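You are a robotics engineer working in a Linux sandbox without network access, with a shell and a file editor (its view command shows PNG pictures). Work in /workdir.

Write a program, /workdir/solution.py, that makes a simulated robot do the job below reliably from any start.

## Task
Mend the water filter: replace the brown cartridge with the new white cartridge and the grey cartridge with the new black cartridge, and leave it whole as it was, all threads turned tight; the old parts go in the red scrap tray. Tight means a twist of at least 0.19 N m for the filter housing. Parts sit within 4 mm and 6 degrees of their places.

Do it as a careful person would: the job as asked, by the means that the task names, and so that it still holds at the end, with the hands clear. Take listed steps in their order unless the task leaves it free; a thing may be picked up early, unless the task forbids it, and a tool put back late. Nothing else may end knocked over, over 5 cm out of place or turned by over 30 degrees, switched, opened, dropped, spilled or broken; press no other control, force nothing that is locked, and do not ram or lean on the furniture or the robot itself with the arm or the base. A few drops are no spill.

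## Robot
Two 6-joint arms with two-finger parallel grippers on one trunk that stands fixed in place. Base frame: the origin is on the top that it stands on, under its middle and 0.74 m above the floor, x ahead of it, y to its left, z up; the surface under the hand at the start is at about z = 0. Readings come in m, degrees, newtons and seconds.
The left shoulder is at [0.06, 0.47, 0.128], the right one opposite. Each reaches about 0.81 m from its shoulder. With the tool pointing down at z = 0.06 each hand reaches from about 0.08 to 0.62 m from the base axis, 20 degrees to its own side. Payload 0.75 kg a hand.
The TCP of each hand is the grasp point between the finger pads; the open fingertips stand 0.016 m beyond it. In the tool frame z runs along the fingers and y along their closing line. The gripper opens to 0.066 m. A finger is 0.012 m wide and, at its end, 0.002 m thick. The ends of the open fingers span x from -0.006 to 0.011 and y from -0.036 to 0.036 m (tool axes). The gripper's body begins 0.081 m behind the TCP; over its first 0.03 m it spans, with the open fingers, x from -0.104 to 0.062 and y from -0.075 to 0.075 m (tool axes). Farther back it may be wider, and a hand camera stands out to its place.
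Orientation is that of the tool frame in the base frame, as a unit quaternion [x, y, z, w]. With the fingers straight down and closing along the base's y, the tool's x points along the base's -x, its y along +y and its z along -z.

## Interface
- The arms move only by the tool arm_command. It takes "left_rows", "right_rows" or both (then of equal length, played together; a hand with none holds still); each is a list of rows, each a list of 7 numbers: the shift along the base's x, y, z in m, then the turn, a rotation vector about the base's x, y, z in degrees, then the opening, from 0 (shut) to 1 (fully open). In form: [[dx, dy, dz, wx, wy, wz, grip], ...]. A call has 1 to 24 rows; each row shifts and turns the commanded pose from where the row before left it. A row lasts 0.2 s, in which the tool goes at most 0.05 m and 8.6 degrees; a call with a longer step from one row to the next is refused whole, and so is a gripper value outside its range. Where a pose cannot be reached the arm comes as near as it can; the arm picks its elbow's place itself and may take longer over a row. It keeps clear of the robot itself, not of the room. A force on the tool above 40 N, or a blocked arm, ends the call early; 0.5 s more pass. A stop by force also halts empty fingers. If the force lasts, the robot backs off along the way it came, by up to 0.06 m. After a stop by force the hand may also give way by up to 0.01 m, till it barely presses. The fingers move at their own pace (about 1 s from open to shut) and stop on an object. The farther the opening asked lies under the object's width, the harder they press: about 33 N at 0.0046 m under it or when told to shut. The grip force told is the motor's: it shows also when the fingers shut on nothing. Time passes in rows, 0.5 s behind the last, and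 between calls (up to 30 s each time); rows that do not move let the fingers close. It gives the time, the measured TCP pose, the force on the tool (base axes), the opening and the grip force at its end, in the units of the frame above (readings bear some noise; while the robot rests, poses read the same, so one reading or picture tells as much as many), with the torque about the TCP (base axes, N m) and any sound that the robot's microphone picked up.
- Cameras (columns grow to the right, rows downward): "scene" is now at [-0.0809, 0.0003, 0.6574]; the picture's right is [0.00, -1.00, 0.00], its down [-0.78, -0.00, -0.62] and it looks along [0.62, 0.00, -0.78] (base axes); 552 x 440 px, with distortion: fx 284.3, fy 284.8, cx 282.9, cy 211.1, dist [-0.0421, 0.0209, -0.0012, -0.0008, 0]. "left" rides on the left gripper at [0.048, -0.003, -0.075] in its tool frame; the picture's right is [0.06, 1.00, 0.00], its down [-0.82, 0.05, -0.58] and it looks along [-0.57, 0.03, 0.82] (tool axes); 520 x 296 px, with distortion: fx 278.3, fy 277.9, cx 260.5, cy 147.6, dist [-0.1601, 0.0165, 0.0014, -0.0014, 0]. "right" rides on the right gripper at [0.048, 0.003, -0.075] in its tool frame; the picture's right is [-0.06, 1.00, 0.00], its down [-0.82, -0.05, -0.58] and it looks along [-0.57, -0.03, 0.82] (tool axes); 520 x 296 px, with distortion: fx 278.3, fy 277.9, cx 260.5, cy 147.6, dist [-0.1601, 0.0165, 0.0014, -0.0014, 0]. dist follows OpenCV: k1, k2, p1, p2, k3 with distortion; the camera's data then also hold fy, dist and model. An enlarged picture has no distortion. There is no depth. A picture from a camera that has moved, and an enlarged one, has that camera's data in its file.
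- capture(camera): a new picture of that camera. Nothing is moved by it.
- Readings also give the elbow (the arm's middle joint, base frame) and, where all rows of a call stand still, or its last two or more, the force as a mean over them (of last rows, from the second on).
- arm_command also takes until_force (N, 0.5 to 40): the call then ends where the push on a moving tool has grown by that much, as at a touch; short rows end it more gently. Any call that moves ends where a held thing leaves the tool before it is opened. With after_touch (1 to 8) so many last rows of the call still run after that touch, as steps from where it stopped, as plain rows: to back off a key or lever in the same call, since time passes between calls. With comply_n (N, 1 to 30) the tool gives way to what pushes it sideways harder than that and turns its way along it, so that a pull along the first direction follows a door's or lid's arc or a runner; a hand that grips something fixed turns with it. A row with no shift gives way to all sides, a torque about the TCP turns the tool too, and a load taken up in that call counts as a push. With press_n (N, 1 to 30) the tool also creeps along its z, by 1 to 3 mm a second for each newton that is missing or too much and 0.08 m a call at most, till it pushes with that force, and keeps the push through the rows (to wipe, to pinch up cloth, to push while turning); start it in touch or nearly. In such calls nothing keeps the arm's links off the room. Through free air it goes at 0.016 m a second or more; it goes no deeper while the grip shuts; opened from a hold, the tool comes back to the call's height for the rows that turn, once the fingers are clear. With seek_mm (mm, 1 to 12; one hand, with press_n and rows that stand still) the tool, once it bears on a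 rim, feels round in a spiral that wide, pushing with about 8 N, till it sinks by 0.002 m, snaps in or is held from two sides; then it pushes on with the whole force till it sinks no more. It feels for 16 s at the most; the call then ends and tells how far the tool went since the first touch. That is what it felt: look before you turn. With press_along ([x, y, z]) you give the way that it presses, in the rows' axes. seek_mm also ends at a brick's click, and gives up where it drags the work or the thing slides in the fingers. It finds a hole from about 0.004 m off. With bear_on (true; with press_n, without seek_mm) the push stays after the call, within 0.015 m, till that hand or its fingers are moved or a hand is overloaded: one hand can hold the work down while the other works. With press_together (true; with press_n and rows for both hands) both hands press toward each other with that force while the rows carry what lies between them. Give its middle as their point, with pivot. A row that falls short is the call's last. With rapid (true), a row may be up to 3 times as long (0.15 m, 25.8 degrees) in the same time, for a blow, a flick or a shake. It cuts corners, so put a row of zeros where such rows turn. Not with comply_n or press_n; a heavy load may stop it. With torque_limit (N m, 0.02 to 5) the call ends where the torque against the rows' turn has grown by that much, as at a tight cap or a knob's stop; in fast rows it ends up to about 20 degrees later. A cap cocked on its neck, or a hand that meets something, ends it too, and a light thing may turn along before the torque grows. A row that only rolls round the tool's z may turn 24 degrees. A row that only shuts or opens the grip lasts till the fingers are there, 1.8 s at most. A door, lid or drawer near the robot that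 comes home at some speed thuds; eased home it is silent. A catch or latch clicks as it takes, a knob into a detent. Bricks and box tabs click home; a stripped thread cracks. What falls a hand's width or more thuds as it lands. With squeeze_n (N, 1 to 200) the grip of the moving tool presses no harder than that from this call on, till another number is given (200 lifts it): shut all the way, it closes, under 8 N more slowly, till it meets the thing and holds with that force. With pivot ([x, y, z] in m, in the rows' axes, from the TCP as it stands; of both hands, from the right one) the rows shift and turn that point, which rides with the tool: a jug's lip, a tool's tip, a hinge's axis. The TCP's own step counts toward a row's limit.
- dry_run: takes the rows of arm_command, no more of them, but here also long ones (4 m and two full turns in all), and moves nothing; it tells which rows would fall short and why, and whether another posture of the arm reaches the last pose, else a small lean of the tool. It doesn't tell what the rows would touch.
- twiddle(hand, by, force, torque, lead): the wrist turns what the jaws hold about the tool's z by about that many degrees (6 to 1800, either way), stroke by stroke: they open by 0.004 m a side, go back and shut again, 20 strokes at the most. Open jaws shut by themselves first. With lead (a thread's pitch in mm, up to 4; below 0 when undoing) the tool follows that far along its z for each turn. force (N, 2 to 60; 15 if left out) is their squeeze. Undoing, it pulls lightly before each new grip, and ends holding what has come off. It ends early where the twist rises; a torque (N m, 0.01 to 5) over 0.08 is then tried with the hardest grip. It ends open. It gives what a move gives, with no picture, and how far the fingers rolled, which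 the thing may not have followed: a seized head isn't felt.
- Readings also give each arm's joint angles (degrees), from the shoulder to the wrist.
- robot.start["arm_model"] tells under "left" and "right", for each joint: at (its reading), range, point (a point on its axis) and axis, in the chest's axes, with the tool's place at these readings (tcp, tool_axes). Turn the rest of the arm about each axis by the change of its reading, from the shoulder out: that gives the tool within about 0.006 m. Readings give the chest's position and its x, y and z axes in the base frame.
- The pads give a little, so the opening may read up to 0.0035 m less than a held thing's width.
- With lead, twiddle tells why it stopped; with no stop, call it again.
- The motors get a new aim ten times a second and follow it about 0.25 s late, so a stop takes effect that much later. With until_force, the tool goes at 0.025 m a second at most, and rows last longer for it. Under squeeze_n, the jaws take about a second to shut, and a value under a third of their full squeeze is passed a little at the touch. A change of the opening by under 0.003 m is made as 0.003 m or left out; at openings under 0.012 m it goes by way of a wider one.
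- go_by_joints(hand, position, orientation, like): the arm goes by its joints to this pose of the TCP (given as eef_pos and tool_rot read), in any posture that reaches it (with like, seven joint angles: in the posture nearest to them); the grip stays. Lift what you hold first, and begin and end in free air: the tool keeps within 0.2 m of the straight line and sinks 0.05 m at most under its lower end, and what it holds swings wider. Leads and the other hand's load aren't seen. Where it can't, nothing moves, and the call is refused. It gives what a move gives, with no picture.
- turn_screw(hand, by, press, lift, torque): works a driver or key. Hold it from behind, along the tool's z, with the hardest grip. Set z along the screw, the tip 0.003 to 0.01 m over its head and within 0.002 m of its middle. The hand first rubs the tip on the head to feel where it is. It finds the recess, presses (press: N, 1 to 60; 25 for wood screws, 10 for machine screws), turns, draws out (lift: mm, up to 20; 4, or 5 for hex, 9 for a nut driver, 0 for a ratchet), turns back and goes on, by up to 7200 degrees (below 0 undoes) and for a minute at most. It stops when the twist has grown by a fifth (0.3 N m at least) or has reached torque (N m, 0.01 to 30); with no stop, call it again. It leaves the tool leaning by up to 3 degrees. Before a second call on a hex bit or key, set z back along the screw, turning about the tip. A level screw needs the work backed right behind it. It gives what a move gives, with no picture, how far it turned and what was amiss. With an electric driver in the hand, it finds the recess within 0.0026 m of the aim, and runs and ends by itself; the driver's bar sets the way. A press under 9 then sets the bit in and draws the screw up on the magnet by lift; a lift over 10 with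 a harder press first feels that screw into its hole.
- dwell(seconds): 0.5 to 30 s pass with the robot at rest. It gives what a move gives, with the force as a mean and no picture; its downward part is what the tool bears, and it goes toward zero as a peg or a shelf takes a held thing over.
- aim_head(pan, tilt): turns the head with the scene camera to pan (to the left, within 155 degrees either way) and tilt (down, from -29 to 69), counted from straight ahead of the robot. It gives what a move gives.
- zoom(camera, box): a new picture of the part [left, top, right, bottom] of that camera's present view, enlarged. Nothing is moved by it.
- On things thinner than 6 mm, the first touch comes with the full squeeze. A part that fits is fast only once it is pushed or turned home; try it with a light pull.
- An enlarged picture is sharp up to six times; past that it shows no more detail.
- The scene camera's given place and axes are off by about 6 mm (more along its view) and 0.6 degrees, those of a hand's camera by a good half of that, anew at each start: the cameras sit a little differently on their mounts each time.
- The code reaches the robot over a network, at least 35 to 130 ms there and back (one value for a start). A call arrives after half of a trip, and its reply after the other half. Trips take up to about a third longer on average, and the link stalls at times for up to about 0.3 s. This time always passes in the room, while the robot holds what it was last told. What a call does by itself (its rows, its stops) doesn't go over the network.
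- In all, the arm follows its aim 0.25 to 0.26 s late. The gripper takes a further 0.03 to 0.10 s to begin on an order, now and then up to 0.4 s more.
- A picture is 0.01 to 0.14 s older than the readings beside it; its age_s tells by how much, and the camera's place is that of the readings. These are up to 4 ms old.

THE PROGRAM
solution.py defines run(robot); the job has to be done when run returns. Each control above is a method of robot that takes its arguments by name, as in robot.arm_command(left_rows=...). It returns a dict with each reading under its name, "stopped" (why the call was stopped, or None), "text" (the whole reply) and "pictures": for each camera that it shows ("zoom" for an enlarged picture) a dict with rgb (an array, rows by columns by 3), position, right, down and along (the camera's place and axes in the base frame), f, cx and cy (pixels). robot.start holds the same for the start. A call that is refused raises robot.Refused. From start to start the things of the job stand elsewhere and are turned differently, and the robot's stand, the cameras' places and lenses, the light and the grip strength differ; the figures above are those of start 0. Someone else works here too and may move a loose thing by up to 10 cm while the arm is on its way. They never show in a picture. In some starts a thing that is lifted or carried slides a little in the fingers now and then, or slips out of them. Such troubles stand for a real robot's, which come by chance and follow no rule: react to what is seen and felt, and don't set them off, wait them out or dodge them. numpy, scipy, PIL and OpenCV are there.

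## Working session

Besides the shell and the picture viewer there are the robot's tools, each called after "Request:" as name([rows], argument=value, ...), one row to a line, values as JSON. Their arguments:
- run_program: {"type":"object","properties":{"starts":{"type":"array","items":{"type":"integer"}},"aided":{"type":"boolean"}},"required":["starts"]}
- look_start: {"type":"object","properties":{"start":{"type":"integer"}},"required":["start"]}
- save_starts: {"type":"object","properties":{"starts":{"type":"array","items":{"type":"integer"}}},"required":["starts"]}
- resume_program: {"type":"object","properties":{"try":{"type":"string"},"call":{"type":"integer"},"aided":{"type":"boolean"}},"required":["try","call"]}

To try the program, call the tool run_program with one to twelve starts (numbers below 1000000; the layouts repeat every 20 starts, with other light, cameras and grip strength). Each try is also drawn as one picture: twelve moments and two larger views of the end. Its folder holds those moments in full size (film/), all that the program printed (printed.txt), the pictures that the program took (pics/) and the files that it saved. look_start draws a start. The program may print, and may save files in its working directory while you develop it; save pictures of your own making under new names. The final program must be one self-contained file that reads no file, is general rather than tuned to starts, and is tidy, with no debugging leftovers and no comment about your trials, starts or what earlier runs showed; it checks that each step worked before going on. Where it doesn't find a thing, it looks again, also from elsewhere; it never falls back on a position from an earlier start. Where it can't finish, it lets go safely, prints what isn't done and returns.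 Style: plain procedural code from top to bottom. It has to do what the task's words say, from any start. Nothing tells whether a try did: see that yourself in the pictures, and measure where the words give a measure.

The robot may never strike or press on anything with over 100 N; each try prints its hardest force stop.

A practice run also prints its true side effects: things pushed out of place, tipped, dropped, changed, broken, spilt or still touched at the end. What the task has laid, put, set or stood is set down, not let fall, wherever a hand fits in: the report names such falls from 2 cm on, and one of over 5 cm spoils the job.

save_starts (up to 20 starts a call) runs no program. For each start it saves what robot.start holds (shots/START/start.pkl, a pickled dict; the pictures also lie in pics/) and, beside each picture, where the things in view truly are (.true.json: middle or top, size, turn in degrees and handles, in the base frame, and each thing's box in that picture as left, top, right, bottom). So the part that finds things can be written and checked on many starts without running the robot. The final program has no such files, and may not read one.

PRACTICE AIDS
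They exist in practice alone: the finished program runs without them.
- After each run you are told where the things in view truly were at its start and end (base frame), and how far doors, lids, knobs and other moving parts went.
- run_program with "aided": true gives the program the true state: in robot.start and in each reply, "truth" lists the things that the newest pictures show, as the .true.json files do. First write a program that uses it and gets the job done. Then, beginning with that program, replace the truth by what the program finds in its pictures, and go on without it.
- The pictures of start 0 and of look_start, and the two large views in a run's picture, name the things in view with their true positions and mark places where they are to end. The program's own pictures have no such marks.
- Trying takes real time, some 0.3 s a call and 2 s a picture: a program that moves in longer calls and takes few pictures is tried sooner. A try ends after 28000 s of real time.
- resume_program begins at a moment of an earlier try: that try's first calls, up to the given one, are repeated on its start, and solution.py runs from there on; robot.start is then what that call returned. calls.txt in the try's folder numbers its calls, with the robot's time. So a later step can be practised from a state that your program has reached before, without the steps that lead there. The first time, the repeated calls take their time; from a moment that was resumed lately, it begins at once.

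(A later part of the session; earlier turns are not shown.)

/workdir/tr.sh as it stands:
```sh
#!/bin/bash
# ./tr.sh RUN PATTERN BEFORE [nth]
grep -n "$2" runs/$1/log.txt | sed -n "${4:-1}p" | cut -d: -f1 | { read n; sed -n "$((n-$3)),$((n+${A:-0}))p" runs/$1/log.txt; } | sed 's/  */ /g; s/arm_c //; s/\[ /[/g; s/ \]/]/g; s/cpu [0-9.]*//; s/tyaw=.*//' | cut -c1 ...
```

```bash
cd /workdir && ./tr.sh 028_start22 "TROUBLE" 48 1 | grep -v "grasp\|< stroke"; python3 - <<'EOF'
import cv2
im=cv2.imread('/workdir/runs/028_start22/film.png'); print(im.shape)
EOF
ls runs/028_start22/pics | tail -32 | tr '\n' ' '
```

```text
 #152 r t=241.0 n=1 d [-2.3 -2.1 9.6] [1.3 -0.3 -0.3] p [0.3273 -0.0375 0.1863] F [9.7, 15.3, 5.0] T [-0.16, 0.02, 0.05] o 0.0659 
 #153 r t=241.8 n=1 d [-1.3 -1.2 4.7] [0.5 0.1 0.3] p [0.3259 -0.0372 0.1858] F [6.8, 10.7, 1.8] T [0.08, -0.17, 0.01] o 0.0659 
 #154 r t=242.5 n=1 d [0.4 -1.5 5.2] [0.4 -0.4 0.3] p [0.3245 -0.0384 0.189] F [2.2, 3.4, -3.6] T [0.15, -0.23, -0.02] o 0.0659 
 #155 r t=243.3 n=1 d [1.7 -0. 2.7] [0.1 -0.5 -0.2] p [0.3258 -0.0394 0.1917] F [3.5, 6.6, -1.1] T [-0.2, 0.17, 0.0] o 0.0659 
 #156 r t=244.9 n=1 d [0. 0. 0.] [0. 0. 0.] p [0.3265 -0.0387 0.1941] F [3.0, 5.8, -0.7] T [-0.16, 0.05, 0.02] o 0.0387 
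 #157 r t=250.3 n=24 d [-2.1 0.6 1.6] [3.4 -21.3 188.8] p [0.3257 -0.0383 0.1964] F [6.0, 9.0, -6.9] T [-0.33, 0.26, -0.05] o 0.0387 
 #158 r t=251.4 n=1 d [0. 0. 0.] [0. 0. 0.] p [0.3247 -0.0397 0.1971] F [-1.4, -1.4, -7.0] T [0.22, -0.05, -0.06] o 0.0657 
 > thread_height left housing (call 158)
 FIT054 left housing socket ['sceneZ'] -> seen m/v/w 167/169/188 sur 0 c=[0.3298 -0.0422 0.1194] tilt=0.1 ERR=[-0.2 -2.2 -0.6] ttilt=0 
 < thread_height  0.05244269791367541 c=[0.3298 -0.0422 0.1194] tilt=0.1 ERR=[-0.2 -2.2 -0.6] ttilt=0 
 > stroke right left housing (call 159)
 #160 r t=257.5 n=24 d [2.1 -0.6 -0.1] [-3.3 21.3 -188.9] p [0.3267 -0.0413 0.2048] F [-1.0, -1.7, -3.4] T [0.04, -0.11, 0.02] o 0.0657 
 #161 r t=258.3 n=1 d [-1.7 4.8 -19.3] [-1.5 1.2 -0.2] p [0.3255 -0.0387 0.2018] F [2.8, 0.6, 4.8] T [-0.23, 0.04, 0.01] o 0.0657 
 #162 r t=259.0 n=1 d [1.5 -0.6 -9.4] [-1.1 0.9 -0.3] p [0.325 -0.0384 0.1868] F [-9.7, -13.8, -7.0] T [0.17, -0.22, -0.02] o 0.0657 
 #163 r t=259.8 n=1 d [0.5 -1. 16.] [1.8 -1.1 0.2] p [0.3258 -0.0374 0.1875] F [-1.1, 0.4, -1.5] T [-0.17, 0.05, 0.0] o 0.0657 
 #164 r t=260.5 n=1 d [0.1 -1.5 4.5] [0.3 -0.4 0.2] p [0.3267 -0.0377 0.1882] F [-0.8, 1.2, -4.4] T [0.19, -0.19, -0.03] o 0.0657 
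 #165 r t=261.4 n=1 d [-2.1 -0.2 4.1] [0.2 -0.3 0.4] p [0.3271 -0.0383 0.193] F [7.5, 11.3, 2.5] T [-0.11, 0.05, -0.01] o 0.0657 
 #166 r t=263.0 n=1 d [0. 0. 0.] [0. 0. 0.] p [0.3268 -0.0386 0.1932] F [9.5, 13.0, 1.4] T [-0.04, 0.05, 0.02] o 0.0389 
 #167 r t=268.4 n=24 d [-2.1 0.6 1.7] [4.2 -20.4 188.9] p [0.3253 -0.0382 0.1953] F [-2.9, -5.4, -15.9] T [-0.17, 0.13, -0.09] o 0.0389 
 #168 r t=269.6 n=1 d [0. 0. 0.] [0. 0. 0.] p [0.3242 -0.0394 0.1998] F [-0.3, 0.8, -3.6] T [0.03, -0.15, -0.08] o 0.0659 
 > stroke right left housing (call 168)
 #169 r t=274.9 n=24 d [2.1 -0.6 -0.1] [-4.2 20.4 -189.] p [0.3259 -0.0388 0.1993] F [-2.4, -4.4, -6.2] T [0.19, -0.21, 0.01] o 0.0659 
 #170 r t=275.7 n=1 d [0.4 0.5 -17.9] [-1.8 1.3 -0.7] p [0.3253 -0.0394 0.1986] F [3.0, 3.0, 4.5] T [-0.24, 0.07, 0.02] o 0.0659 
 #171 r t=276.4 n=1 d [0.7 0.6 -4.8] [-0.3 0.3 0.4] p [0.3253 -0.0386 0.1941] F [-5.1, -7.7, -1.6] T [0.24, -0.06, 0.03] o 0.0659 
 #172 r t=277.6 n=1 d [0. 0. 0.] [0. 0. 0.] p [0.326 -0.0381 0.1927] F [-1.7, -3.1, 1.1] T [-0.16, -0.17, -0.06] o 0.038 
 #173 r t=282.9 n=24 d [-2.1 0.6 1.7] [9.3 -13.4 189.4] p [0.3265 -0.0384 0.1945] F [-5.8, -10.4, -6.6] T [0.43, -0.23, -0.07] o 0.038 
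 #174 r t=284.1 n=1 d [0. 0. 0.] [0. 0. 0.] p [0.3253 -0.0389 0.1941] F [-4.7, -8.8, -3.4] T [0.17, -0.19, -0.06] o 0.0659 
 > stroke right left housing (call 174)
 #175 r t=289.4 n=24 d [2.1 -0.6 -0.1] [-9.3 13.4 -189.2] p [0.3253 -0.0386 0.1904] F [-6.4, -10.5, -5.0] T [0.22, -0.05, 0.03] o 0.0659 
 #176 r t=290.2 n=1 d [0.2 -1.6 16.6] [1.5 -1.2 -0.3] p [0.3257 -0.0383 0.1934] F [-2.7, -3.8, -6.7] T [0.12, -0.14, 0.02] o 0.0659 
 #177 r t=290.9 n=1 d [-0.2 -0.8 0.9] [0.2 -0. 0.1] p [0.326 -0.0379 0.1939] F [6.2, 11.1, 2.7] T [-0.2, 0.06, -0.03] o 0.0659 
 #178 r t=292.1 n=1 d [0. 0. 0.] [0. 0. 0.] p [0.326 -0.0378 0.1939] F [8.3, 13.7, 4.2] T [-0.06, -0.07, -0.01] o 0.0386 
 #179 r t=297.4 n=24 d [-2.1 0.6 1.5] [5.2 -19.1 189.] p [0.324 -0.0398 0.2042] F [-5.6, -8.2, -7.6] T [0.14, -0.15, -0.03] o 0.0385 
 #180 r t=298.6 n=1 d [0. 0. 0.] [0. 0. 0.] p [0.3239 -0.0399 0.2051] F [-4.1, -4.8, -4.5] T [-0.14, -0.01, -0.02] o 0.0655 
 > thread_height left housing (call 180)
 FIT055 left housing socket ['sceneZ'] -> gone m/v/w 24/162/162 sur 0 c=[0.3298 -0.0421 0.124] tilt=0.0 ERR=[26.8 7.9 7.] ttilt=21 
 ! thread_height TROUBLE the left housing is not on its neck
(1000, 1280, 3)
152_zoom.json 152_zoom.png 153_scene.json 153_scene.png 154_zoom.json 154_zoom.png 159_right.json 159_right.png 163_right.json 163_right.png 166_zoom.json 166_zoom.png 187_zoom.json 187_zoom.png 212_zoom.json 212_zoom.png 218_scene.json 218_scene.png 219_zoom.json 219_zoom.png 221_scene.json 221_scene.png 222_zoom.json 222_zoom.png 224_scene.json 224_scene.png 225_zoom.json 225_zoom.png 227_scene.json 227_scene.png 228_zoom.json 228_zoom.png 
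```

```bash
cd /workdir && ./tr.sh 028_start26 "TROUBLE" 62 1 | grep -v "grasp\|< stroke\|< thread\|> thread"; python3 - <<'EOF'
import cv2,glob,numpy as np
a=cv2.imread('/workdir/runs/028_start22/pics/212_zoom.png')
f=sorted(glob.glob('/workdir/runs/028_start26/pics/*_zoom.png'))[-1]
b=cv2.imread(f); c=cv2.imread('/workdir/runs/028_start22/pics/228_zoom.png')
cv2.imwrite('/workdir/pics/z.png',np.hstack([a,c,b]))
EOF
```

```text
 #262 r t=422.3 n=24 d [0.2 -1.1 1.6] [8.4 5.3 189.7] p [0.3309 -0.0364 0.1896] F [-9.3, -13.2, -2.9] T [0.71, -0.5, -0.09] o 0.0389 
 #263 r t=423.5 n=1 d [0. 0. 0.] [0. 0. 0.] p [0.3302 -0.0371 0.1894] F [-4.6, -5.5, -0.9] T [0.04, 0.08, 0.01] o 0.066 
 FIT081 right housing socket ['sceneZ'] -> seen m/v/w 169/171/185 sur 0 c=[0.3304 -0.0289 0.1192] tilt=0.1 ERR=[0.4 1.1 -0.8] ttilt=0 
 > stroke right right housing (call 264)
 #265 r t=429.5 n=24 d [-0.1 1. -0.] [-8.4 -5.4 -190.] p [0.3323 -0.0353 0.1738] F [7.7, 12.9, 2.2] T [-0.18, 0.12, 0.05] o 0.066 
 #266 r t=430.3 n=1 d [-2.3 -2.4 16.8] [1.8 -1.6 -0.1] p [0.331 -0.036 0.1863] F [10.3, 17.2, 4.8] T [-0.15, 0.17, 0.06] o 0.066 
 #267 r t=431.3 n=1 d [0.8 -1.8 2.9] [0.2 0. -0.3] p [0.3309 -0.0374 0.1889] F [7.1, 8.5, -0.2] T [0.18, -0.06, 0.02] o 0.066 
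 #268 r t=432.9 n=1 d [0. 0. 0.] [0. 0. 0.] p [0.3312 -0.0371 0.1894] F [13.9, 22.7, 4.4] T [-0.81, 0.41, -0.05] o 0.0387 
 #269 r t=438.3 n=24 d [0.1 -1.1 1.6] [3.2 -1.4 190.] p [0.331 -0.0366 0.1916] F [-10.5, -12.9, -26.0] T [0.76, -0.33, -0.08] o 0.0387 
 #270 r t=440.3 n=1 d [0. 0. 0.] [0. 0. 0.] p [0.3307 -0.0364 0.1915] F [2.5, 4.8, 3.1] T [-0.16, -0.02, 0.02] o 0.0658 
 > stroke right right housing (call 270)
 #271 r t=445.7 n=24 d [-0.1 1. -0.] [-3.1 1.4 -189.3] p [0.3308 -0.0381 0.1943] F [12.0, 17.9, 6.4] T [-0.24, 0.08, 0.0] o 0.0658 
 #272 r t=446.5 n=1 d [0. 0.4 -5.9] [-0.2 0.4 -0.4] p [0.3304 -0.0382 0.1917] F [10.4, 16.1, 5.4] T [-0.14, 0.16, 0.07] o 0.0658 
 #273 r t=447.8 n=1 d [0. 0. 0.] [0. 0. 0.] p [0.3306 -0.0365 0.1918] F [3.2, 7.1, -0.5] T [0.06, -0.18, -0.01] o 0.0378 
 #274 r t=453.2 n=24 d [0.1 -1.1 1.6] [4.3 -0.6 190.] p [0.3314 -0.0372 0.1936] F [-6.5, -9.1, -16.6] T [0.45, -0.18, -0.01] o 0.0378 
 #275 r t=454.8 n=1 d [0. 0. 0.] [0. 0. 0.] p [0.3315 -0.0373 0.1966] F [-4.5, -7.5, -3.3] T [0.08, -0.1, -0.05] o 0.066 
 > stroke right right housing (call 275)
 #276 r t=460.3 n=24 d [-0.1 1. -0.] [-4.3 0.6 -189.1] p [0.3309 -0.0384 0.1905] F [-0.4, -0.8, -4.8] T [0.19, -0.11, 0.05] o 0.066 
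 #277 r t=462.1 n=1 d [0. 0. 0.] [0. 0. 0.] p [0.3317 -0.0373 0.1906] F [9.0, 13.5, 1.3] T [-0.24, 0.43, 0.06] o 0.0385 
 #278 r t=467.4 n=24 d [0.2 -1.1 1.6] [4.2 -0.6 190.] p [0.3302 -0.0403 0.2043] F [5.8, 8.2, 4.3] T [-0.16, 0.15, 0.01] o 0.0385 
 #279 r t=469.0 n=1 d [0. 0. 0.] [0. 0. 0.] p [0.33 -0.0401 0.2049] F [4.5, 8.3, 5.7] T [-0.22, 0.08, -0.05] o 0.0656 
 FIT082 right housing socket ['sceneZ'] -> seen m/v/w 174/180/189 sur 0 c=[0.3289 -0.0288 0.1247] tilt=0.5 ERR=[-1.1 1.2 0.7] ttilt=0 
 > stroke right right housing (call 280)
 #281 r t=474.9 n=24 d [-0.1 1. -0.] [-4.2 0.5 -190.1] p [0.3314 -0.0391 0.1933] F [7.3, 9.7, 2.1] T [-0.03, 0.03, 0.04] o 0.0656 
 #282 r t=476.6 n=1 d [0. 0. 0.] [0. 0. 0.] p [0.332 -0.0376 0.1935] F [6.7, 10.3, -0.6] T [0.19, -0.06, 0.05] o 0.0381 
 #283 r t=481.9 n=24 d [0.2 -1.1 0.] [4.2 -0.5 190.] p [0.3302 -0.0413 0.2091] F [-9.5, -15.2, -9.2] T [0.22, -0.15, 0.0] o 0.0381 
 #284 r t=484.4 n=1 d [0. 0. 0.] [0. 0. 0.] p [0.3303 -0.0415 0.2096] F [-0.2, -0.4, -0.5] T [-0.08, -0.03, -0.03] o 0.066 
 #285 r t=486.1 n=6 d [-2.2 -7.9 66.2] [7.6 -4.6 -0.2] p [0.3303 -0.0433 0.261] F [3.2, 6.5, 0.1] T [-0.09, 0.09, -0.01] o 0.066 
 #286 r t=486.9 n=1 d [-3.4 -3.1 -2.8] [-0.3 -0.1 0.2] p [0.3282 -0.0467 0.2562] F [11.6, 17.1, 9.2] T [-0.15, 0.15, -0.01] o 0.066 
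 < unscrew  c=[0.3302 -0.0288 0.124] tilt=0.0 ERR=[15.2 -22.8 7.] ttilt=21 
 > plan right housing table (call 286)
 < plan  [{'hand': 'right', 'picking': 1.3, 'placing': 1.37}, None] c=[0.3302 -0.0288 0.124] tilt=0.0 ERR=[15.2 -22.8 7.] ttilt=21 
 > go_home left (call 286)
 < go_home  
 > pick right right housing (call 286)
 > approach right right housing (call 286)
 #287 r t=488.9 n=1 d [0. 0. 0.] [0. 0. 0.] p [0.3279 -0.047 0.2561] F [11.0, 16.3, 8.2] T [-0.16, 0.15, 0.0] o 0.066 
 > travel right (call 287)
 #288 r t=492.2 n=14 d [-11.2 -14.8 -5.5] [25. 17.6 -91.1] p [0.3163 -0.064 0.2547] F [8.5, 11.8, 4.8] T [-0.22, 0.19, 0.06] o 0.066 
 #289 r t=493.0 n=1 d [1.3 3.7 -6.7] [-1.4 0.6 -0.4] p [0.315 -0.0642 0.2551] F [-2.7, -5.8, -4.9] T [0.24, -0.05, 0.04] o 0.066 
 #290 r t=493.9 n=1 d [2.5 3.2 -4.8] [-0.8 0.5 0.1] p [0.316 -0.0621 0.2583] F [-5.9, -9.3, -5.5] T [0.22, -0.05, 0.03] o 0.066 
 #291 r t=494.6 n=1 d [1.1 0.5 -9.7] [-0.8 0.7 0.1] p [0.3164 -0.0606 0.2512] F [-3.7, -4.3, -0.2] T [-0.07, -0.04, -0.01] o 0.066 
 < travel  
 FIT083 right housing socket ['right'] -> gone m/v/w 2/77/156 sur 1 c=[0.3302 -0.0288 0.124] tilt=0.0 ERR=[15.2 -22.8 7.] ttilt=21 
 FIT084 right housing socket ['scene'] -> gone m/v/w 3/34/35 sur 0 c=[0.3302 -0.0288 0.124] tilt=0.0 ERR=[15.2 -22.8 7.] ttilt=21 
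 ! approach TROUBLE the right housing is not where it was
```

View /workdir/pics/z.png

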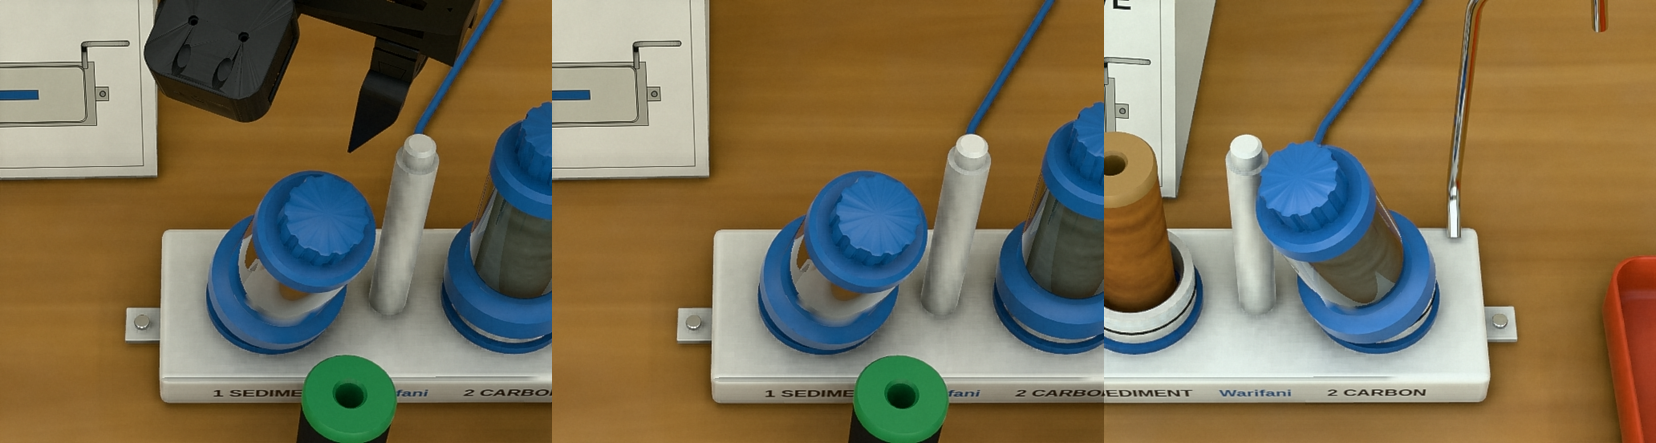

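```bash
cd /workdir && for a in "028_start31 1" "028_start31 3" "028_start33 1" "028_start25 1" "028_start28 1"; do set -- $a; echo "== $a"; W=150 ./tr.sh $1 "passed its limit at.*readings\|^ *#.*stopped in row.*force on" 13 $2 | grep -v "< "; done 2>&1 | head -90
```

```text
== 028_start31 1
 #288 r t=492.1 n=1 d [0. 0. 0.] [0. 0. 0.] p [0.33 -0.0352 0.2036] F [3.2, 4.1, 4.0] T [-0.06, 0.14, -0.02] o 0.0659 
 > thread_height right housing (call 288)
 FIT082 right housing socket ['sceneZ'] -> seen m/v/w 170/177/189 sur 0 c=[0.3307 -0.032 0.1249] tilt=0.6 ERR=[0.7 -2. 0.9] ttilt=0 
 > stroke right right housing (call 289)
 #290 r t=498.1 n=24 d [0.4 1.3 -0.] [-6.1 3.5 -189.5] p [0.3309 -0.033 0.1894] F [10.5, 16.6, 6.6] T [-0.19, 0.15, 0.03] o 0.0659 
 #291 r t=499.1 n=1 d [-1.6 -3.3 21.5] [1.8 -1.2 -0.4] p [0.3289 -0.0368 0.2066] F [7.5, 10.7, 2.9] T [-0.08, 0.14, 0.04] o 0.0659 
 #292 r t=500.0 n=1 d [1.3 2.2 -17.1] [-1.4 1. 0.2] p [0.3292 -0.0361 0.2053] F [5.3, 8.8, 5.9] T [-0.28, 0.09, 0.02] o 0.0659 
 #293 r t=500.8 n=1 d [1.1 1.7 -9.2] [-1. 0.7 0.2] p [0.3295 -0.0358 0.1984] F [-10.3, -14.9, -7.5] T [0.17, -0.11, 0.01] o 0.0659 
 #294 r t=501.9 n=1 d [0.8 1.4 -2.3] [-0.1 0.3 0.1] p [0.3298 -0.0338 0.196] F [-10.7, -17.3, -8.0] T [0.18, -0.16, -0.02] o 0.0659 
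 > grasp right right housing (call 294)
 #295 r t=503.1 n=1 d [0. 0. 0.] [0. 0. 0.] p [0.3299 -0.0336 0.1962] F [-5.7, -8.9, -0.2] T [-0.21, 0.05, -0.04] o 0.0382 
 #296 r t=505.4 n=24 d [-0.4 -1.3 0.] [9. -1. 189.8] p [0.3167 -0.0391 0.1967] F [-17.1, -21.1, 7.7] T [0.33, -0.06, -0.72] o 0.0317 stopped in row 9 
== 028_start31 3
 FIT082 right housing socket ['sceneZ'] -> seen m/v/w 170/177/189 sur 0 c=[0.3307 -0.032 0.1249] tilt=0.6 ERR=[0.7 -2. 0.9] ttilt=0 
 > stroke right right housing (call 289)
 #290 r t=498.1 n=24 d [0.4 1.3 -0.] [-6.1 3.5 -189.5] p [0.3309 -0.033 0.1894] F [10.5, 16.6, 6.6] T [-0.19, 0.15, 0.03] o 0.0659 
 #291 r t=499.1 n=1 d [-1.6 -3.3 21.5] [1.8 -1.2 -0.4] p [0.3289 -0.0368 0.2066] F [7.5, 10.7, 2.9] T [-0.08, 0.14, 0.04] o 0.0659 
 #292 r t=500.0 n=1 d [1.3 2.2 -17.1] [-1.4 1. 0.2] p [0.3292 -0.0361 0.2053] F [5.3, 8.8, 5.9] T [-0.28, 0.09, 0.02] o 0.0659 
 #293 r t=500.8 n=1 d [1.1 1.7 -9.2] [-1. 0.7 0.2] p [0.3295 -0.0358 0.1984] F [-10.3, -14.9, -7.5] T [0.17, -0.11, 0.01] o 0.0659 
 #294 r t=501.9 n=1 d [0.8 1.4 -2.3] [-0.1 0.3 0.1] p [0.3298 -0.0338 0.196] F [-10.7, -17.3, -8.0] T [0.18, -0.16, -0.02] o 0.0659 
 > grasp right right housing (call 294)
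 #295 r t=503.1 n=1 d [0. 0. 0.] [0. 0. 0.] p [0.3299 -0.0336 0.1962] F [-5.7, -8.9, -0.2] T [-0.21, 0.05, -0.04] o 0.0382 
 #296 r t=505.4 n=24 d [-0.4 -1.3 0.] [9. -1. 189.8] p [0.3167 -0.0391 0.1967] F [-17.1, -21.1, 7.7] T [0.33, -0.06, -0.72] o 0.0317 stopped in row 9 
 ! stroke TROUBLE stopped in row 9 (right hand): the force on the tool passed its limit at 46 N (the readings are from after the stop); the commanded 
 ! unscrew TROUBLE stopped in row 9 (right hand): the force on the tool passed its limit at 46 N (the readings are from after the stop); the commanded
== 028_start33 1
 #296 r t=487.0 n=1 d [0. 0. 0.] [0. 0. 0.] p [0.3297 -0.175 0.1989] F [-3.3, -3.7, -4.3] T [0.21, -0.12, -0.02] o 0.0655 
 > thread_height right housing (call 296)
 FIT084 right housing socket ['sceneZ'] -> seen m/v/w 180/184/193 sur 0 c=[0.3276 -0.177 0.1251] tilt=0.2 ERR=[-2.4 3. 1.1] ttilt=0 
 > stroke right right housing (call 297)
 #298 r t=492.9 n=24 d [-0.4 -1.6 -0.] [11.1 8.1 -189.3] p [0.3309 -0.1751 0.1962] F [2.0, 2.9, -1.9] T [0.07, -0.14, 0.06] o 0.0655 
 #299 r t=493.6 n=1 d [-1.6 2.2 -15.5] [-1.8 1.2 -0.3] p [0.3301 -0.1758 0.1931] F [2.4, 0.8, 4.2] T [-0.12, 0.2, 0.04] o 0.0655 
 #300 r t=494.3 n=1 d [0. 2. -1.1] [-0.1 0.3 0.1] p [0.328 -0.1745 0.1898] F [-5.4, -7.4, -3.7] T [0.2, -0.12, 0.02] o 0.0655 
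 #301 r t=495.1 n=1 d [1.7 0.3 1.3] [0.3 -0. 0.1] p [0.3289 -0.1735 0.1901] F [-6.7, -7.8, -3.8] T [0.22, -0.12, 0.01] o 0.0655 
 > grasp right right housing (call 301)
 #302 r t=496.7 n=1 d [0. 0. 0.] [0. 0. 0.] p [0.3292 -0.1731 0.1903] F [-1.6, -2.9, 5.9] T [-0.22, 0.0, 0.0] o 0.038 
 #303 r t=499.2 n=24 d [0.4 1.5 -0.] [-6.3 -2.6 189.9] p [0.311 -0.1778 0.1899] F [-2.7, -2.4, -3.2] T [0.04, 0.22, 0.14] o 0.0267 stopped in row 10 (
== 028_start25 1
 #291 r t=507.6 n=1 d [0. 0. 0.] [0. 0. 0.] p [0.327 -0.087 0.197] F [-6.2, -9.8, -5.5] T [0.2, -0.19, -0.04] o 0.0658 
 > thread_height right housing (call 291)
 FIT090 right housing socket ['sceneZ'] -> seen m/v/w 159/183/190 sur 0 c=[0.3324 -0.0825 0.1251] tilt=0.6 ERR=[2.4 -2.5 1.1] ttilt=0 
 > stroke right right housing (call 292)
 #293 r t=513.5 n=24 d [2.1 1.1 -0.1] [-4.8 1.8 -189.9] p [0.3302 -0.0846 0.1898] F [-1.0, -1.0, -1.8] T [0.07, -0.15, 0.0] o 0.0658 
 #294 r t=514.4 n=1 d [1.5 1.5 2.6] [0.3 -0.1 -0.3] p [0.3302 -0.0843 0.1916] F [-2.4, -6.1, -4.1] T [-0.12, 0.17, 0.06] o 0.0658 
 #295 r t=515.2 n=1 d [1.8 1.3 0.9] [0.3 -0.3 -0.1] p [0.3315 -0.0824 0.1954] F [-6.0, -9.0, -5.0] T [0.02, 0.03, 0.04] o 0.0658 
 #296 r t=516.0 n=1 d [-0.7 -1.5 -4.2] [-0.6 0.5 0.3] p [0.3318 -0.0821 0.1953] F [1.1, 2.3, 1.0] T [0.13, -0.2, -0.05] o 0.0658 
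 #297 r t=516.8 n=1 d [0.1 -1.2 -2.8] [-0.5 0.2 -0.2] p [0.3317 -0.0828 0.1944] F [3.4, 4.8, 5.3] T [-0.05, 0.11, -0.02] o 0.0658 
 > grasp right right housing (call 297)
 #298 r t=519.0 n=1 d [0. 0. 0.] [0. 0. 0.] p [0.3315 -0.0837 0.1943] F [-1.6, -1.2, 1.1] T [0.44, -0.27, -0.02] o 0.0387 
 #299 r t=521.7 n=24 d [-2.1 -1.1 0.] [5.8 -0.2 189.9] p [0.3475 -0.0739 0.194] F [0.7, 1.6, 0.6] T [0.07, -0.31, 0.04] o 0.0325 stopped in row 11 (ri
== 028_start28 1
 #886 l t=1305.6 n=1 d [2.6 -3.3 -10.5] [1.1 0.8 0.1] p [0.3762 -0.0097 0.2407] F [-6.3, 7.3, -6.2] T [-0.1, 0.03, 0.01] o 0.0153 
 #887 l t=1306.4 n=1 d [1.9 -2. -1.6] [0.2 -0. 0.4] p [0.3777 -0.0107 0.2451] F [-11.3, 14.2, -9.5] T [-0.25, -0.09, 0.07] o 0.0153 
 #888 l t=1307.1 n=1 d [0.4 -1. -6.] [0.6 0.2 -0.2] p [0.3778 -0.0118 0.2395] F [-11.0, 13.6, -8.8] T [-0.12, 0.02, 0.06] o 0.0153 
 > lower left (call 888)
 #889 l t=1307.9 n=1 d [0.2 0.1 -8.] [-0. -0.1 -0.2] p [0.3787 -0.0124 0.2357] F [3.1, -3.7, 4.0] T [0.23, 0.1, -0.08] o 0.0153 
 #890 l t=1308.6 n=1 d [-0.4 0.4 -8.1] [-0. 0.3 0.1] p [0.3777 -0.0123 0.2254] F [4.8, -5.2, 4.0] T [0.26, 0.13, -0.09] o 0.0153 
 #891 l t=1309.4 n=1 d [0.2 0.4 -4.8] [-0.2 -0. 0.1] p [0.3782 -0.013 0.2194] F [4.6, -2.3, 11.8] T [0.53, 0.22, -0.07] o 0.0154 
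 #892 l t=1310.1 n=1 d [-0.1 0.8 -3.] [-0.1 -0.1 -0.] p [0.3781 -0.0121 0.2148] F [5.9, -6.1, 3.5] T [0.2, 0.18, -0.11] o 0.0153 
 #893 l t=1311.0 n=1 d [-0.1 0.3 -3.] [-0. -0.2 -0.2] p [0.3782 -0.0126 0.2127] F [8.3, -7.3, 7.4] T [0.09, 0.11, -0.08] o 0.0153 
 #894 l t=1312.0 n=1 d [-0.1 0.6 -3.] [0.2 -0. 0.1] p [0.3782 -0.0124 0.2125] F [9.0, -8.6, 11.1] T [0.31, 0.4, -0.18] o 0.0153 
 #895 l t=1312.7 n=1 d [0.1 -0. -3.] [0. 0. 0.] p [0.3782 -0.0123 0.2125] F [8.4, -8.2, 13.7] T [0.44, 0.41, -0.16] o 0.0153 
 #896 l t=1324.2 n=2 d [0. 0. 0.] [0. 0. 0.] p [0.3767 -0.0115 0.2126] F [4.7, -4.1, 4.2] T [0.24, 0.44, -0.17] o 0.0154 {'press_n': 20, 'seek_mm': 6,
```

```bash
cd /workdir && for s in 31 33 25 24; do echo "== $s"; awk '/STEP \[2\]/,/STEP \[4\]/' runs/028_start$s/log.txt | grep -E "FIT.*housing socket|n=24|> unscrew|> pick|> recover" | sed 's/  */ /g; s/\[ /[/g; s/ \]/]/g' | awk '/FIT/{match($0,/c=\[[^]]*\]/); c=substr($0,RSTART,RLENGTH); match($0,/ERR=\[[^]]*\]/); e=substr($0,RSTART,RLENGTH); match($0,/tyaw=[-0-9.]*/); if ($0 ~ /sceneZ/) print "   ", c,e,substr($0,RSTART,RLENGTH); next} /n=24/{ if ($0 !~ /o 0.06/) {match($0,/ p \[.*o 0.[0-9]*/); print $1,$12,substr($0,RSTART,RLENGTH), ($0 ~ /stopped/ ? "STOP":"")}; next} {print}' | tail -${N:-26}; done | cut -c1-120
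```

```text
== 31
#272 189.8]  p [0.3317 -0.0339 0.1919] F [-0.1, -0.7, 3.2] T [-0.52, 0.31, -0.06] o 0.0392 
#281 189.8]  p [0.3312 -0.0341 0.1937] F [5.0, 7.9, 3.8] T [-0.53, 0.13, -0.07] o 0.0389 
#287 189.9]  p [0.3298 -0.0362 0.2042] F [-9.3, -16.1, -8.1] T [0.08, -0.14, -0.03] o 0.0389 
    c=[0.3307 -0.032 0.1249] ERR=[0.7 -2. 0.9] tyaw=-47.0
#296 189.8]  p [0.3167 -0.0391 0.1967] F [-17.1, -21.1, 7.7] T [0.33, -0.06, -0.72] o 0.0317 STOP
> recover (call 296)
 > unscrew right housing (call 305)
    c=[0.3309 -0.032 0.1246] ERR=[0.9 -2. 0.6] tyaw=-52.0
    c=[0.3307 -0.032 0.1251] ERR=[0.7 -2. 1.1] tyaw=-52.0
#318 189.5]  p [0.3157 -0.0414 0.1947] F [-3.6, -6.4, -1.9] T [-0.15, 0.38, 0.09] o 0.0292 STOP
> recover (call 318)
 > unscrew right housing (call 326)
    c=[0.3311 -0.032 0.1245] ERR=[1.1 -2. 0.5] tyaw=-49.0
    c=[0.3306 -0.0321 0.125] ERR=[0.6 -2.1 1.] tyaw=-49.0
#339 189.6]  p [0.3231 -0.0499 0.1955] F [1.6, 1.5, 4.9] T [0.3, -0.02, 0.07] o 0.0288 STOP
> recover (call 339)
 > unscrew right housing (call 346)
    c=[0.3311 -0.032 0.1245] ERR=[1.1 -2. 0.5] tyaw=-49.0
    c=[0.3309 -0.0321 0.1247] ERR=[0.9 -2.1 0.7] tyaw=-49.0
#361 189.5]  p [0.325 -0.0551 0.1943] F [-0.2, -1.5, 2.9] T [0.15, -0.06, 0.06] o 0.0209 STOP
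> recover (call 361)
 > unscrew right housing (call 369)
    c=[0.3309 -0.032 0.1246] ERR=[0.9 -2. 0.6] tyaw=-47.0
    c=[0.3308 -0.0321 0.1248] ERR=[0.8 -2.1 0.8] tyaw=-47.0
#383 189.6]  p [0.3237 -0.059 0.1978] F [-1.7, -6.1, -1.4] T [0.14, -0.04, 0.01] o 0.0 STOP
> recover (call 383)
== 33
#167 189.5]  p [0.3301 -0.033 0.1855] F [3.2, 3.3, -8.3] T [-0.61, 0.35, -0.09] o 0.0385 
    c=[0.3291 -0.0376 0.1192] ERR=[-0.9 2.4 -0.8] tyaw=119.0
#177 189.6]  p [0.328 -0.0318 0.1862] F [-7.3, -8.9, -8.9] T [-0.18, -0.13, -0.12] o 0.039 
#181 189.6]  p [0.3277 -0.0316 0.1889] F [-10.5, -16.3, -15.0] T [0.1, -0.3, -0.08] o 0.038 
#188 189.6]  p [0.3299 -0.0324 0.2035] F [0.4, -0.2, 1.5] T [-0.16, 0.13, -0.02] o 0.0387 
    c=[0.3277 -0.0375 0.1246] ERR=[-2.3 2.5 0.6] tyaw=-31.0
#193 189.6]  p [0.3299 -0.0332 0.2029] F [-2.0, -3.5, -2.4] T [0.01, 0.08, 0.01] o 0.0387 
 > pick right left housing (call 196)
 > unscrew right housing (call 253)
    c=[0.3286 -0.1775 0.1154] ERR=[-1.4 2.5 0.4] tyaw=-90.0
    c=[0.3286 -0.1774 0.1156] ERR=[-1.4 2.6 0.6] tyaw=-90.0
#265 189.8]  p [0.3302 -0.1747 0.1823] F [-7.5, -6.8, -0.3] T [-0.16, 0.09, -0.09] o 0.038 
#270 189.6]  p [0.3305 -0.1749 0.1876] F [-3.3, -5.9, -16.1] T [0.44, -0.72, -0.07] o 0.039 
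#276 189.9]  p [0.3301 -0.1748 0.1834] F [-4.9, -6.0, -2.3] T [-0.18, 0.07, -0.09] o 0.0382 
    c=[0.3286 -0.1774 0.12] ERR=[-1.4 2.6 0.] tyaw=119.0
#283 189.5]  p [0.3306 -0.1746 0.1892] F [-6.8, -7.6, -22.8] T [0.28, -0.45, -0.04] o 0.038 
#289 189.8]  p [0.331 -0.1754 0.1892] F [-2.8, -5.3, -2.8] T [-0.7, 0.38, -0.07] o 0.039 
#295 189.5]  p [0.3303 -0.1744 0.1981] F [-1.1, 0.5, -2.5] T [0.05, -0.05, 0.03] o 0.0385 
    c=[0.3276 -0.177 0.1251] ERR=[-2.4 3. 1.1] tyaw=-33.0
#303 189.9]  p [0.311 -0.1778 0.1899] F [-2.7, -2.4, -3.2] T [0.04, 0.22, 0.14] o 0.0267 STOP
> recover (call 303)
 > unscrew right housing (call 310)
    c=[0.3275 -0.1769 0.125] ERR=[-2.5 3.1 1.] tyaw=-35.0
    c=[0.3271 -0.1768 0.1255] ERR=[-2.9 3.2 1.5] tyaw=-35.0
#321 189.5]  p [0.3285 -0.1764 0.1981] F [-5.0, -8.2, -4.8] T [0.17, -0.15, -0.04] o 0.0375 
 > pick right right housing (call 324)
== 25
#185 189.5]  p [0.3328 0.0617 0.1899] F [0.7, -2.7, 7.5] T [1.08, 0.61, 0.01] o 0.0387 
    c=[0.3338 0.057 0.1195] ERR=[3.8 -3. -0.5] tyaw=119.0
#191 189.5]  p [0.3338 0.0625 0.1896] F [0.2, 1.4, 11.4] T [0.59, 0.47, -0.1] o 0.039 
#195 189.5]  p [0.3331 0.062 0.1883] F [2.3, -4.9, 11.7] T [0.89, 0.75, -0.01] o 0.038 
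#199 189.5]  p [0.3354 0.0628 0.1915] F [-0.4, 0.6, 6.3] T [0.56, 0.27, -0.07] o 0.0385 
    c=[0.3327 0.0568 0.1248] ERR=[2.7 -3.2 0.8] tyaw=-34.0
#204 189.5]  p [0.3356 0.0632 0.1926] F [0.6, 0.0, 7.2] T [0.71, 0.33, -0.08] o 0.039 
 > pick left left housing (call 207)
 > unscrew right housing (call 250)
    c=[0.3336 -0.0828 0.1155] ERR=[3.6 -2.8 0.5] tyaw=-90.0
    c=[0.3332 -0.0828 0.1159] ERR=[3.2 -2.8 0.9] tyaw=-90.0
#264 189.9]  p [0.329 -0.0826 0.1844] F [-4.8, -3.0, -5.6] T [0.13, -0.23, -0.04] o 0.0387 
#272 189.9]  p [0.3297 -0.0826 0.1874] F [-5.5, -6.3, -13.8] T [0.87, -0.26, -0.07] o 0.038 
#276 189.9]  p [0.3299 -0.0829 0.1894] F [-2.8, -1.6, -11.3] T [0.35, -0.11, -0.08] o 0.0387 
    c=[0.3337 -0.0828 0.12] ERR=[3.7 -2.8 -0.] tyaw=119.0
#281 189.9]  p [0.329 -0.0823 0.1912] F [-5.2, -4.9, -18.0] T [0.75, -0.48, -0.04] o 0.0387 
#285 189.9]  p [0.3291 -0.0823 0.1938] F [4.7, 7.9, -0.1] T [-0.19, 0.14, -0.05] o 0.038 
#290 189.9]  p [0.3272 -0.0872 0.1965] F [-7.9, -12.3, -6.8] T [0.26, -0.16, -0.04] o 0.0387 
    c=[0.3324 -0.0825 0.1251] ERR=[2.4 -2.5 1.1] tyaw=-1.0
#299 189.9]  p [0.3475 -0.0739 0.194] F [0.7, 1.6, 0.6] T [0.07, -0.31, 0.04] o 0.0325 STOP
> recover (call 299)
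 > unscrew right housing (call 306)
    c=[0.3326 -0.0825 0.1249] ERR=[2.6 -2.5 0.9] tyaw=-3.0
    c=[0.3318 -0.0824 0.1258] ERR=[1.8 -2.4 1.8] tyaw=-3.0
#322 189.9]  p [0.3423 -0.0896 0.1929] F [-0.5, -10.4, 0.7] T [0.39, -0.23, -0.54] o 0.0333 
 > pick right right housing (call 326)
== 24
    c=[0.3254 -0.0408 0.1152] ERR=[-4.6 -0.8 0.2] tyaw=-90.0
    c=[0.3256 -0.0408 0.1152] ERR=[-4.4 -0.8 0.2] tyaw=-90.0
#160 189.4]  p [0.3285 -0.0423 0.1891] F [-7.3, -14.3, -17.5] T [0.69, -0.3, -0.08] o 0.0388 
#164 189.4]  p [0.3291 -0.0427 0.1911] F [-1.5, -4.8, -9.2] T [-0.25, 0.16, -0.05] o 0.0379 
#168 189.4]  p [0.3287 -0.0428 0.1941] F [-3.9, -6.5, -16.0] T [-0.12, 0.08, -0.05] o 0.0388 
    c=[0.3256 -0.0409 0.1198] ERR=[-4.4 -0.9 -0.2] tyaw=118.0
#173 189.4]  p [0.3286 -0.0425 0.1959] F [-10.0, -15.7, -18.8] T [0.57, -0.41, -0.09] o 0.0389 
#177 189.4]  p [0.329 -0.0426 0.1975] F [-7.9, -12.4, -17.7] T [0.16, -0.26, -0.07] o 0.0379 
#183 189.7]  p [0.3284 -0.0455 0.1977] F [2.3, 1.0, 1.8] T [0.08, -0.26, -0.03] o 0.0385 
    c=[0.3244 -0.0407 0.1249] ERR=[-5.6 -0.7 0.9] tyaw=-16.0
#189 189.7]  p [0.3442 -0.0513 0.1959] F [9.6, -1.5, -0.7] T [-0.33, 0.04, -0.26] o 0.0286 
 > pick left left housing (call 194)
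 > unscrew right housing (call 240)
    c=[0.3258 -0.1807 0.1155] ERR=[-4.2 -0.7 0.5] tyaw=-90.0
    c=[0.3257 -0.1806 0.1156] ERR=[-4.3 -0.6 0.6] tyaw=-90.0
#253 189.5]  p [0.3268 -0.18 0.187] F [-3.9, -4.3, -1.6] T [0.02, 0.2, -0.08] o 0.0382 
#259 189.8]  p [0.3274 -0.1812 0.1908] F [3.7, 2.8, -1.5] T [0.28, -0.02, -0.08] o 0.0389 
#265 189.6]  p [0.3275 -0.181 0.1928] F [-1.2, -0.7, -8.2] T [-0.08, 0.01, -0.09] o 0.0383 
    c=[0.3255 -0.1805 0.1203] ERR=[-4.5 -0.5 0.3] tyaw=118.0
#276 189.6]  p [0.3278 -0.1811 0.1933] F [-4.2, -6.1, -19.3] T [0.63, -0.33, -0.07] o 0.0382 
#281 189.7]  p [0.3268 -0.1805 0.1968] F [2.8, 2.4, -12.5] T [0.56, -0.12, -0.07] o 0.0389 
#287 189.7]  p [0.3268 -0.1805 0.1964] F [-1.1, -3.0, 6.2] T [-0.23, 0.13, -0.09] o 0.0386 
    c=[0.3243 -0.1799 0.1253] ERR=[-5.7 0.1 1.3] tyaw=-35.0
#294 189.6]  p [0.3254 -0.1825 0.1993] F [0.2, -0.5, -4.1] T [0.24, -0.16, -0.02] o 0.0379 
 > pick right right housing (call 297)
> recover (call 339)
```

```bash
cd /workdir && for s in 28 32; do echo "== $s"; A=40 W=150 ./tr.sh 028_start$s "#.*stopped in row.*the held" 5 1 | grep -v "< \|> go_home\|> travel" | awk 'NR<=9 || /FIT|>/' | head -24; done; echo; A=3 W=150 ./tr.sh 028_start24 "approach TROUBLE" 12 1 | grep -v "< "; A=0 W=170 ./tr.sh 028_start28 "seat TROUBLE" 9 1 | grep -v "< "
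```

```text
== 28
 #295 r t=473.6 n=1 d [0.7 -0.1 -2.4] [-0.5 0.2 0.2] p [0.3786 -0.0748 0.1982] F [-1.5, -2.2, 0.5] T [0.11, 0.01, 0.01] o 0.0658 
 #296 r t=474.4 n=1 d [-0.2 -0.5 -4.2] [-0.7 0.5 0.2] p [0.3783 -0.0765 0.193] F [-11.5, -13.7, -6.8] T [0.19, -0.06, 0.0] o 0.0658 
 > grasp right right housing (call 296)
 #297 r t=476.1 n=1 d [0. 0. 0.] [0. 0. 0.] p [0.3791 -0.0762 0.1931] F [-9.4, -12.1, -1.5] T [0.33, -0.25, -0.02] o 0.0379 
 #298 r t=482.1 n=24 d [-0.9 -0.4 -0.] [-2.5 -2.6 190.] p [0.3975 -0.0947 0.1917] F [-6.2, -6.2, -3.6] T [0.18, -0.1, 0.01] o 0.0 stopped in row 24 (r
 ! stroke TROUBLE stopped in row 24 (right hand): the held thing left the tool; the commanded pose is now the measured one
 ! unscrew TROUBLE stopped in row 24 (right hand): the held thing left the tool; the commanded pose is now the measured one
! bring TROUBLE stopped in row 24 (right hand): the held thing left the tool; the commanded pose is now the measured one
> recover (call 298)
> bring right housing table (call 304)
 > survey (call 304)
 FIT083 cover table ['scene'] -> seen m/v/w 77/81/81 sur 0 c=[0.3433 0.4541 0.036] tilt=0.0 yaw=149.2 ERR=[-0.7 -0.9 0.] ttilt=0 
 FIT084 tray table ['scene'] -> seen m/v/w 31/31/31 sur 0 c=[0.3188 -0.3223 0.02] tilt=0.0 yaw=0.1 ERR=[-1.2 -2.3 0.] ttilt=0 
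 FIT085 leaflet table ['scene'] -> seen m/v/w 81/82/82 sur 0 c=[0.6607 0.2933 0.133] tilt=0.0 yaw=-3.9 
 FIT086 white cartridge table ['scene'] -> seen m/v/w 26/26/26 sur 0 c=[0.269 0.0065 0.06] tilt=0.0 ERR=[-2. -0.5 0.] ttilt=0 
 FIT087 black cartridge table ['scene'] -> seen m/v/w 25/26/34 sur 0 c=[0.3376 0.2091 0.06] tilt=0.0 ERR=[-1.4 -0.9 0.] ttilt=0 
 FIT088 left housing table ['scene'] -> seen m/v/w 29/34/37 sur 0 c=[0.1956 0.275 0.067] tilt=0.0 ERR=[1.6 2. 0.] ttilt=0 
 > locate right housing (call 305)
 > unscrew right housing (call 305)
 > plan_strokes right housing (call 305)
 > thread_height right housing (call 305)
 FIT089 right housing socket ['sceneZ'] -> seen m/v/w 186/190/193 sur 0 c=[0.3758 -0.0821 0.1242] tilt=0.3 ERR=[-4.2 -2.1 0.2] ttilt=0 
 > approach right right housing (call 306)
== 32
 > grasp right black cartridge (call 704)
 #705 r t=980.2 n=1 d [0. 0. 0.] [0. 0. 0.] p [0.1962 0.1425 0.1108] F [-3.8, -17.8, 0.4] T [0.28, 0.05, 0.06] o 0.0453 
 #706 r t=981.2 n=2 d [0.3 0. 10.] [-0. -0. -0.1] p [0.1964 0.1414 0.1145] F [-2.6, -16.2, -4.8] T [0.22, -0.03, 0.0] o 0.0453 
 #707 r t=982.2 n=2 d [0.3 0. 10.] [-0. -0. -0.1] p [0.1966 0.1416 0.1209] F [-3.2, -14.0, -5.0] T [0.23, -0.1, 0.03] o 0.0453 
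 #708 r t=984.4 n=3 d [0.1 1.2 32.1] [1.9 -0.2 -0.1] p [0.1965 0.1465 0.1422] F [0.7, 1.2, 1.0] T [0.15, 0.06, 0.07] o 0.0 stopped in row 3 (right han
 ! pick TROUBLE stopped in row 3 (right hand): the held thing left the tool; the commanded pose is now the measured one
! bring TROUBLE stopped in row 3 (right hand): the held thing left the tool; the commanded pose is now the measured one
> recover (call 708)
 #709 dwell r t=986.4 n=1 d [0. 0. 0.] [0. 0. 0.] p [0.1964 0.1464 0.142] F [0.1, 0.3, -1.1] T [0.18, 0.04, 0.07] o 0.0 {'seconds': 1.5} 
> bring black cartridge seat (call 715)
 > survey (call 715)
 FIT273 cover table ['scene'] -> seen m/v/w 110/115/115 sur 0 c=[0.3086 0.5431 0.036] tilt=0.0 yaw=-179.9 ERR=[-1.4 2.1 0.] ttilt=0 
 FIT274 tray table ['scene'] -> seen m/v/w 21/21/21 sur 0 c=[0.3189 -0.2695 0.02] tilt=0.0 yaw=-0.3 ERR=[-1.1 0.5 0.] ttilt=0 
 FIT275 leaflet table ['scene'] -> seen m/v/w 85/88/88 sur 0 c=[0.5927 0.2818 0.133] tilt=0.0 yaw=-10.3 
 FIT276 brown cartridge table ['scene'] -> seen m/v/w 43/47/47 sur 0 c=[0.3181 -0.3163 0.064] tilt=0.0 ERR=[-3.9 0.7 0.] ttilt=0 
 FIT277 grey cartridge table ['scene'] -> seen m/v/w 39/40/45 sur 0 c=[0.3191 -0.2237 0.064] tilt=0.0 ERR=[-3.9 0.3 0.] ttilt=0 
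 FIT278 left housing table ['scene'] -> seen m/v/w 35/36/39 sur 0 c=[0.2223 0.305 0.067] tilt=0.0 ERR=[0.3 4. 0.] ttilt=0 
 FIT279 right housing table ['scene'] -> seen m/v/w 37/44/44 sur 0 c=[0.3123 -0.5105 0.067] tilt=0.0 ERR=[-3.7 -1.5 0.] ttilt=0 
 > locate black cartridge (call 716)
 FIT280 black cartridge socket ['sceneZ'] -> gone m/v/w 0/152/152 sur 0 c=[0.3762 -0.0301 0.096] tilt=0.0 ERR=[175.2 -161.1 36.] ttilt=0 
 > search black cartridge (call 718)
 FIT281 black cartridge table ['sceneZ'] -> seen m/v/w 189/196/219 sur 0 c=[0.1979 0.1313 0.06] tilt=0.0 ERR=[-3.1 0.3 0.] ttilt=0 
 > plan black cartridge seat (call 719)
 > pick right black cartridge (call 719)

 > pick right right housing (call 704)
 > approach right right housing (call 704)
 #705 r t=1077.9 n=1 d [0. 0. 0.] [0. 0. 0.] p [0.2854 -0.5012 0.3447] F [1.0, 0.5, -3.5] T [-0.09, -0.19, -0.06] o 0.0659 
 > travel right (call 705)
 #706 r t=1082.5 n=20 d [-139.1 549.2 -145.2] [11.7 -9.9 96.4] p [0.1475 0.0438 0.1972] F [-3.6, -15.1, -6.3] T [0.25, -0.13, -0.01] o 0.0659 
 #707 r t=1083.3 n=1 d [-7.2 -1.1 13.1] [1.6 -0.5 0.4] p [0.1398 0.0463 0.1975] F [0.0, -0.2, -1.1] T [-0.22, 0.06, 0.03] o 0.0659 
 #708 r t=1084.1 n=1 d [2.6 -1.5 6.] [1. -0.3 -0.6] p [0.1412 0.0486 0.1978] F [5.1, 18.3, 5.2] T [-0.3, 0.1, -0.01] o 0.0659 
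 #709 r t=1084.9 n=1 d [-0.4 -3.5 5.8] [0.4 -0.1 -0.2] p [0.1408 0.0462 0.2047] F [4.1, 17.1, 3.8] T [0.19, -0.02, -0.01] o 0.0659 
 FIT262 right housing table ['right'] -> gone m/v/w 0/68/182 sur 0 c=[0.1344 0.0613 0.067] tilt=0.0 ERR=[-72.6 24.3 -0.] ttilt=0 
 FIT263 right housing table ['scene'] -> gone m/v/w 0/37/42 sur 0 c=[0.1344 0.0613 0.067] tilt=0.0 ERR=[-72.6 24.3 -0.] ttilt=0 
 ! approach TROUBLE the right housing is not where it was
 ! pick TROUBLE the right housing is not where it was
! bring TROUBLE the right housing is not where it was
> recover (call 711)
 #889 l t=1307.9 n=1 d [0.2 0.1 -8.] [-0. -0.1 -0.2] p [0.3787 -0.0124 0.2357] F [3.1, -3.7, 4.0] T [0.23, 0.1, -0.08] o 0.0153 
 #890 l t=1308.6 n=1 d [-0.4 0.4 -8.1] [-0. 0.3 0.1] p [0.3777 -0.0123 0.2254] F [4.8, -5.2, 4.0] T [0.26, 0.13, -0.09] o 0.0153 
 #891 l t=1309.4 n=1 d [0.2 0.4 -4.8] [-0.2 -0. 0.1] p [0.3782 -0.013 0.2194] F [4.6, -2.3, 11.8] T [0.53, 0.22, -0.07] o 0.0154 
 #892 l t=1310.1 n=1 d [-0.1 0.8 -3.] [-0.1 -0.1 -0.] p [0.3781 -0.0121 0.2148] F [5.9, -6.1, 3.5] T [0.2, 0.18, -0.11] o 0.0153 
 #893 l t=1311.0 n=1 d [-0.1 0.3 -3.] [-0. -0.2 -0.2] p [0.3782 -0.0126 0.2127] F [8.3, -7.3, 7.4] T [0.09, 0.11, -0.08] o 0.0153 
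 #894 l t=1312.0 n=1 d [-0.1 0.6 -3.] [0.2 -0. 0.1] p [0.3782 -0.0124 0.2125] F [9.0, -8.6, 11.1] T [0.31, 0.4, -0.18] o 0.0153 
 #895 l t=1312.7 n=1 d [0.1 -0. -3.] [0. 0. 0.] p [0.3782 -0.0123 0.2125] F [8.4, -8.2, 13.7] T [0.44, 0.41, -0.16] o 0.0153 
 #896 l t=1324.2 n=2 d [0. 0. 0.] [0. 0. 0.] p [0.3767 -0.0115 0.2126] F [4.7, -4.1, 4.2] T [0.24, 0.44, -0.17] o 0.0154 {'press_n': 20, 'seek_mm': 6, 'press_along': [0, 
 ! seat TROUBLE stopped in row 2 (left hand): the force on the tool passed its limit at 40 N (the readings are from after the stop); the commanded pose is now the measure
```

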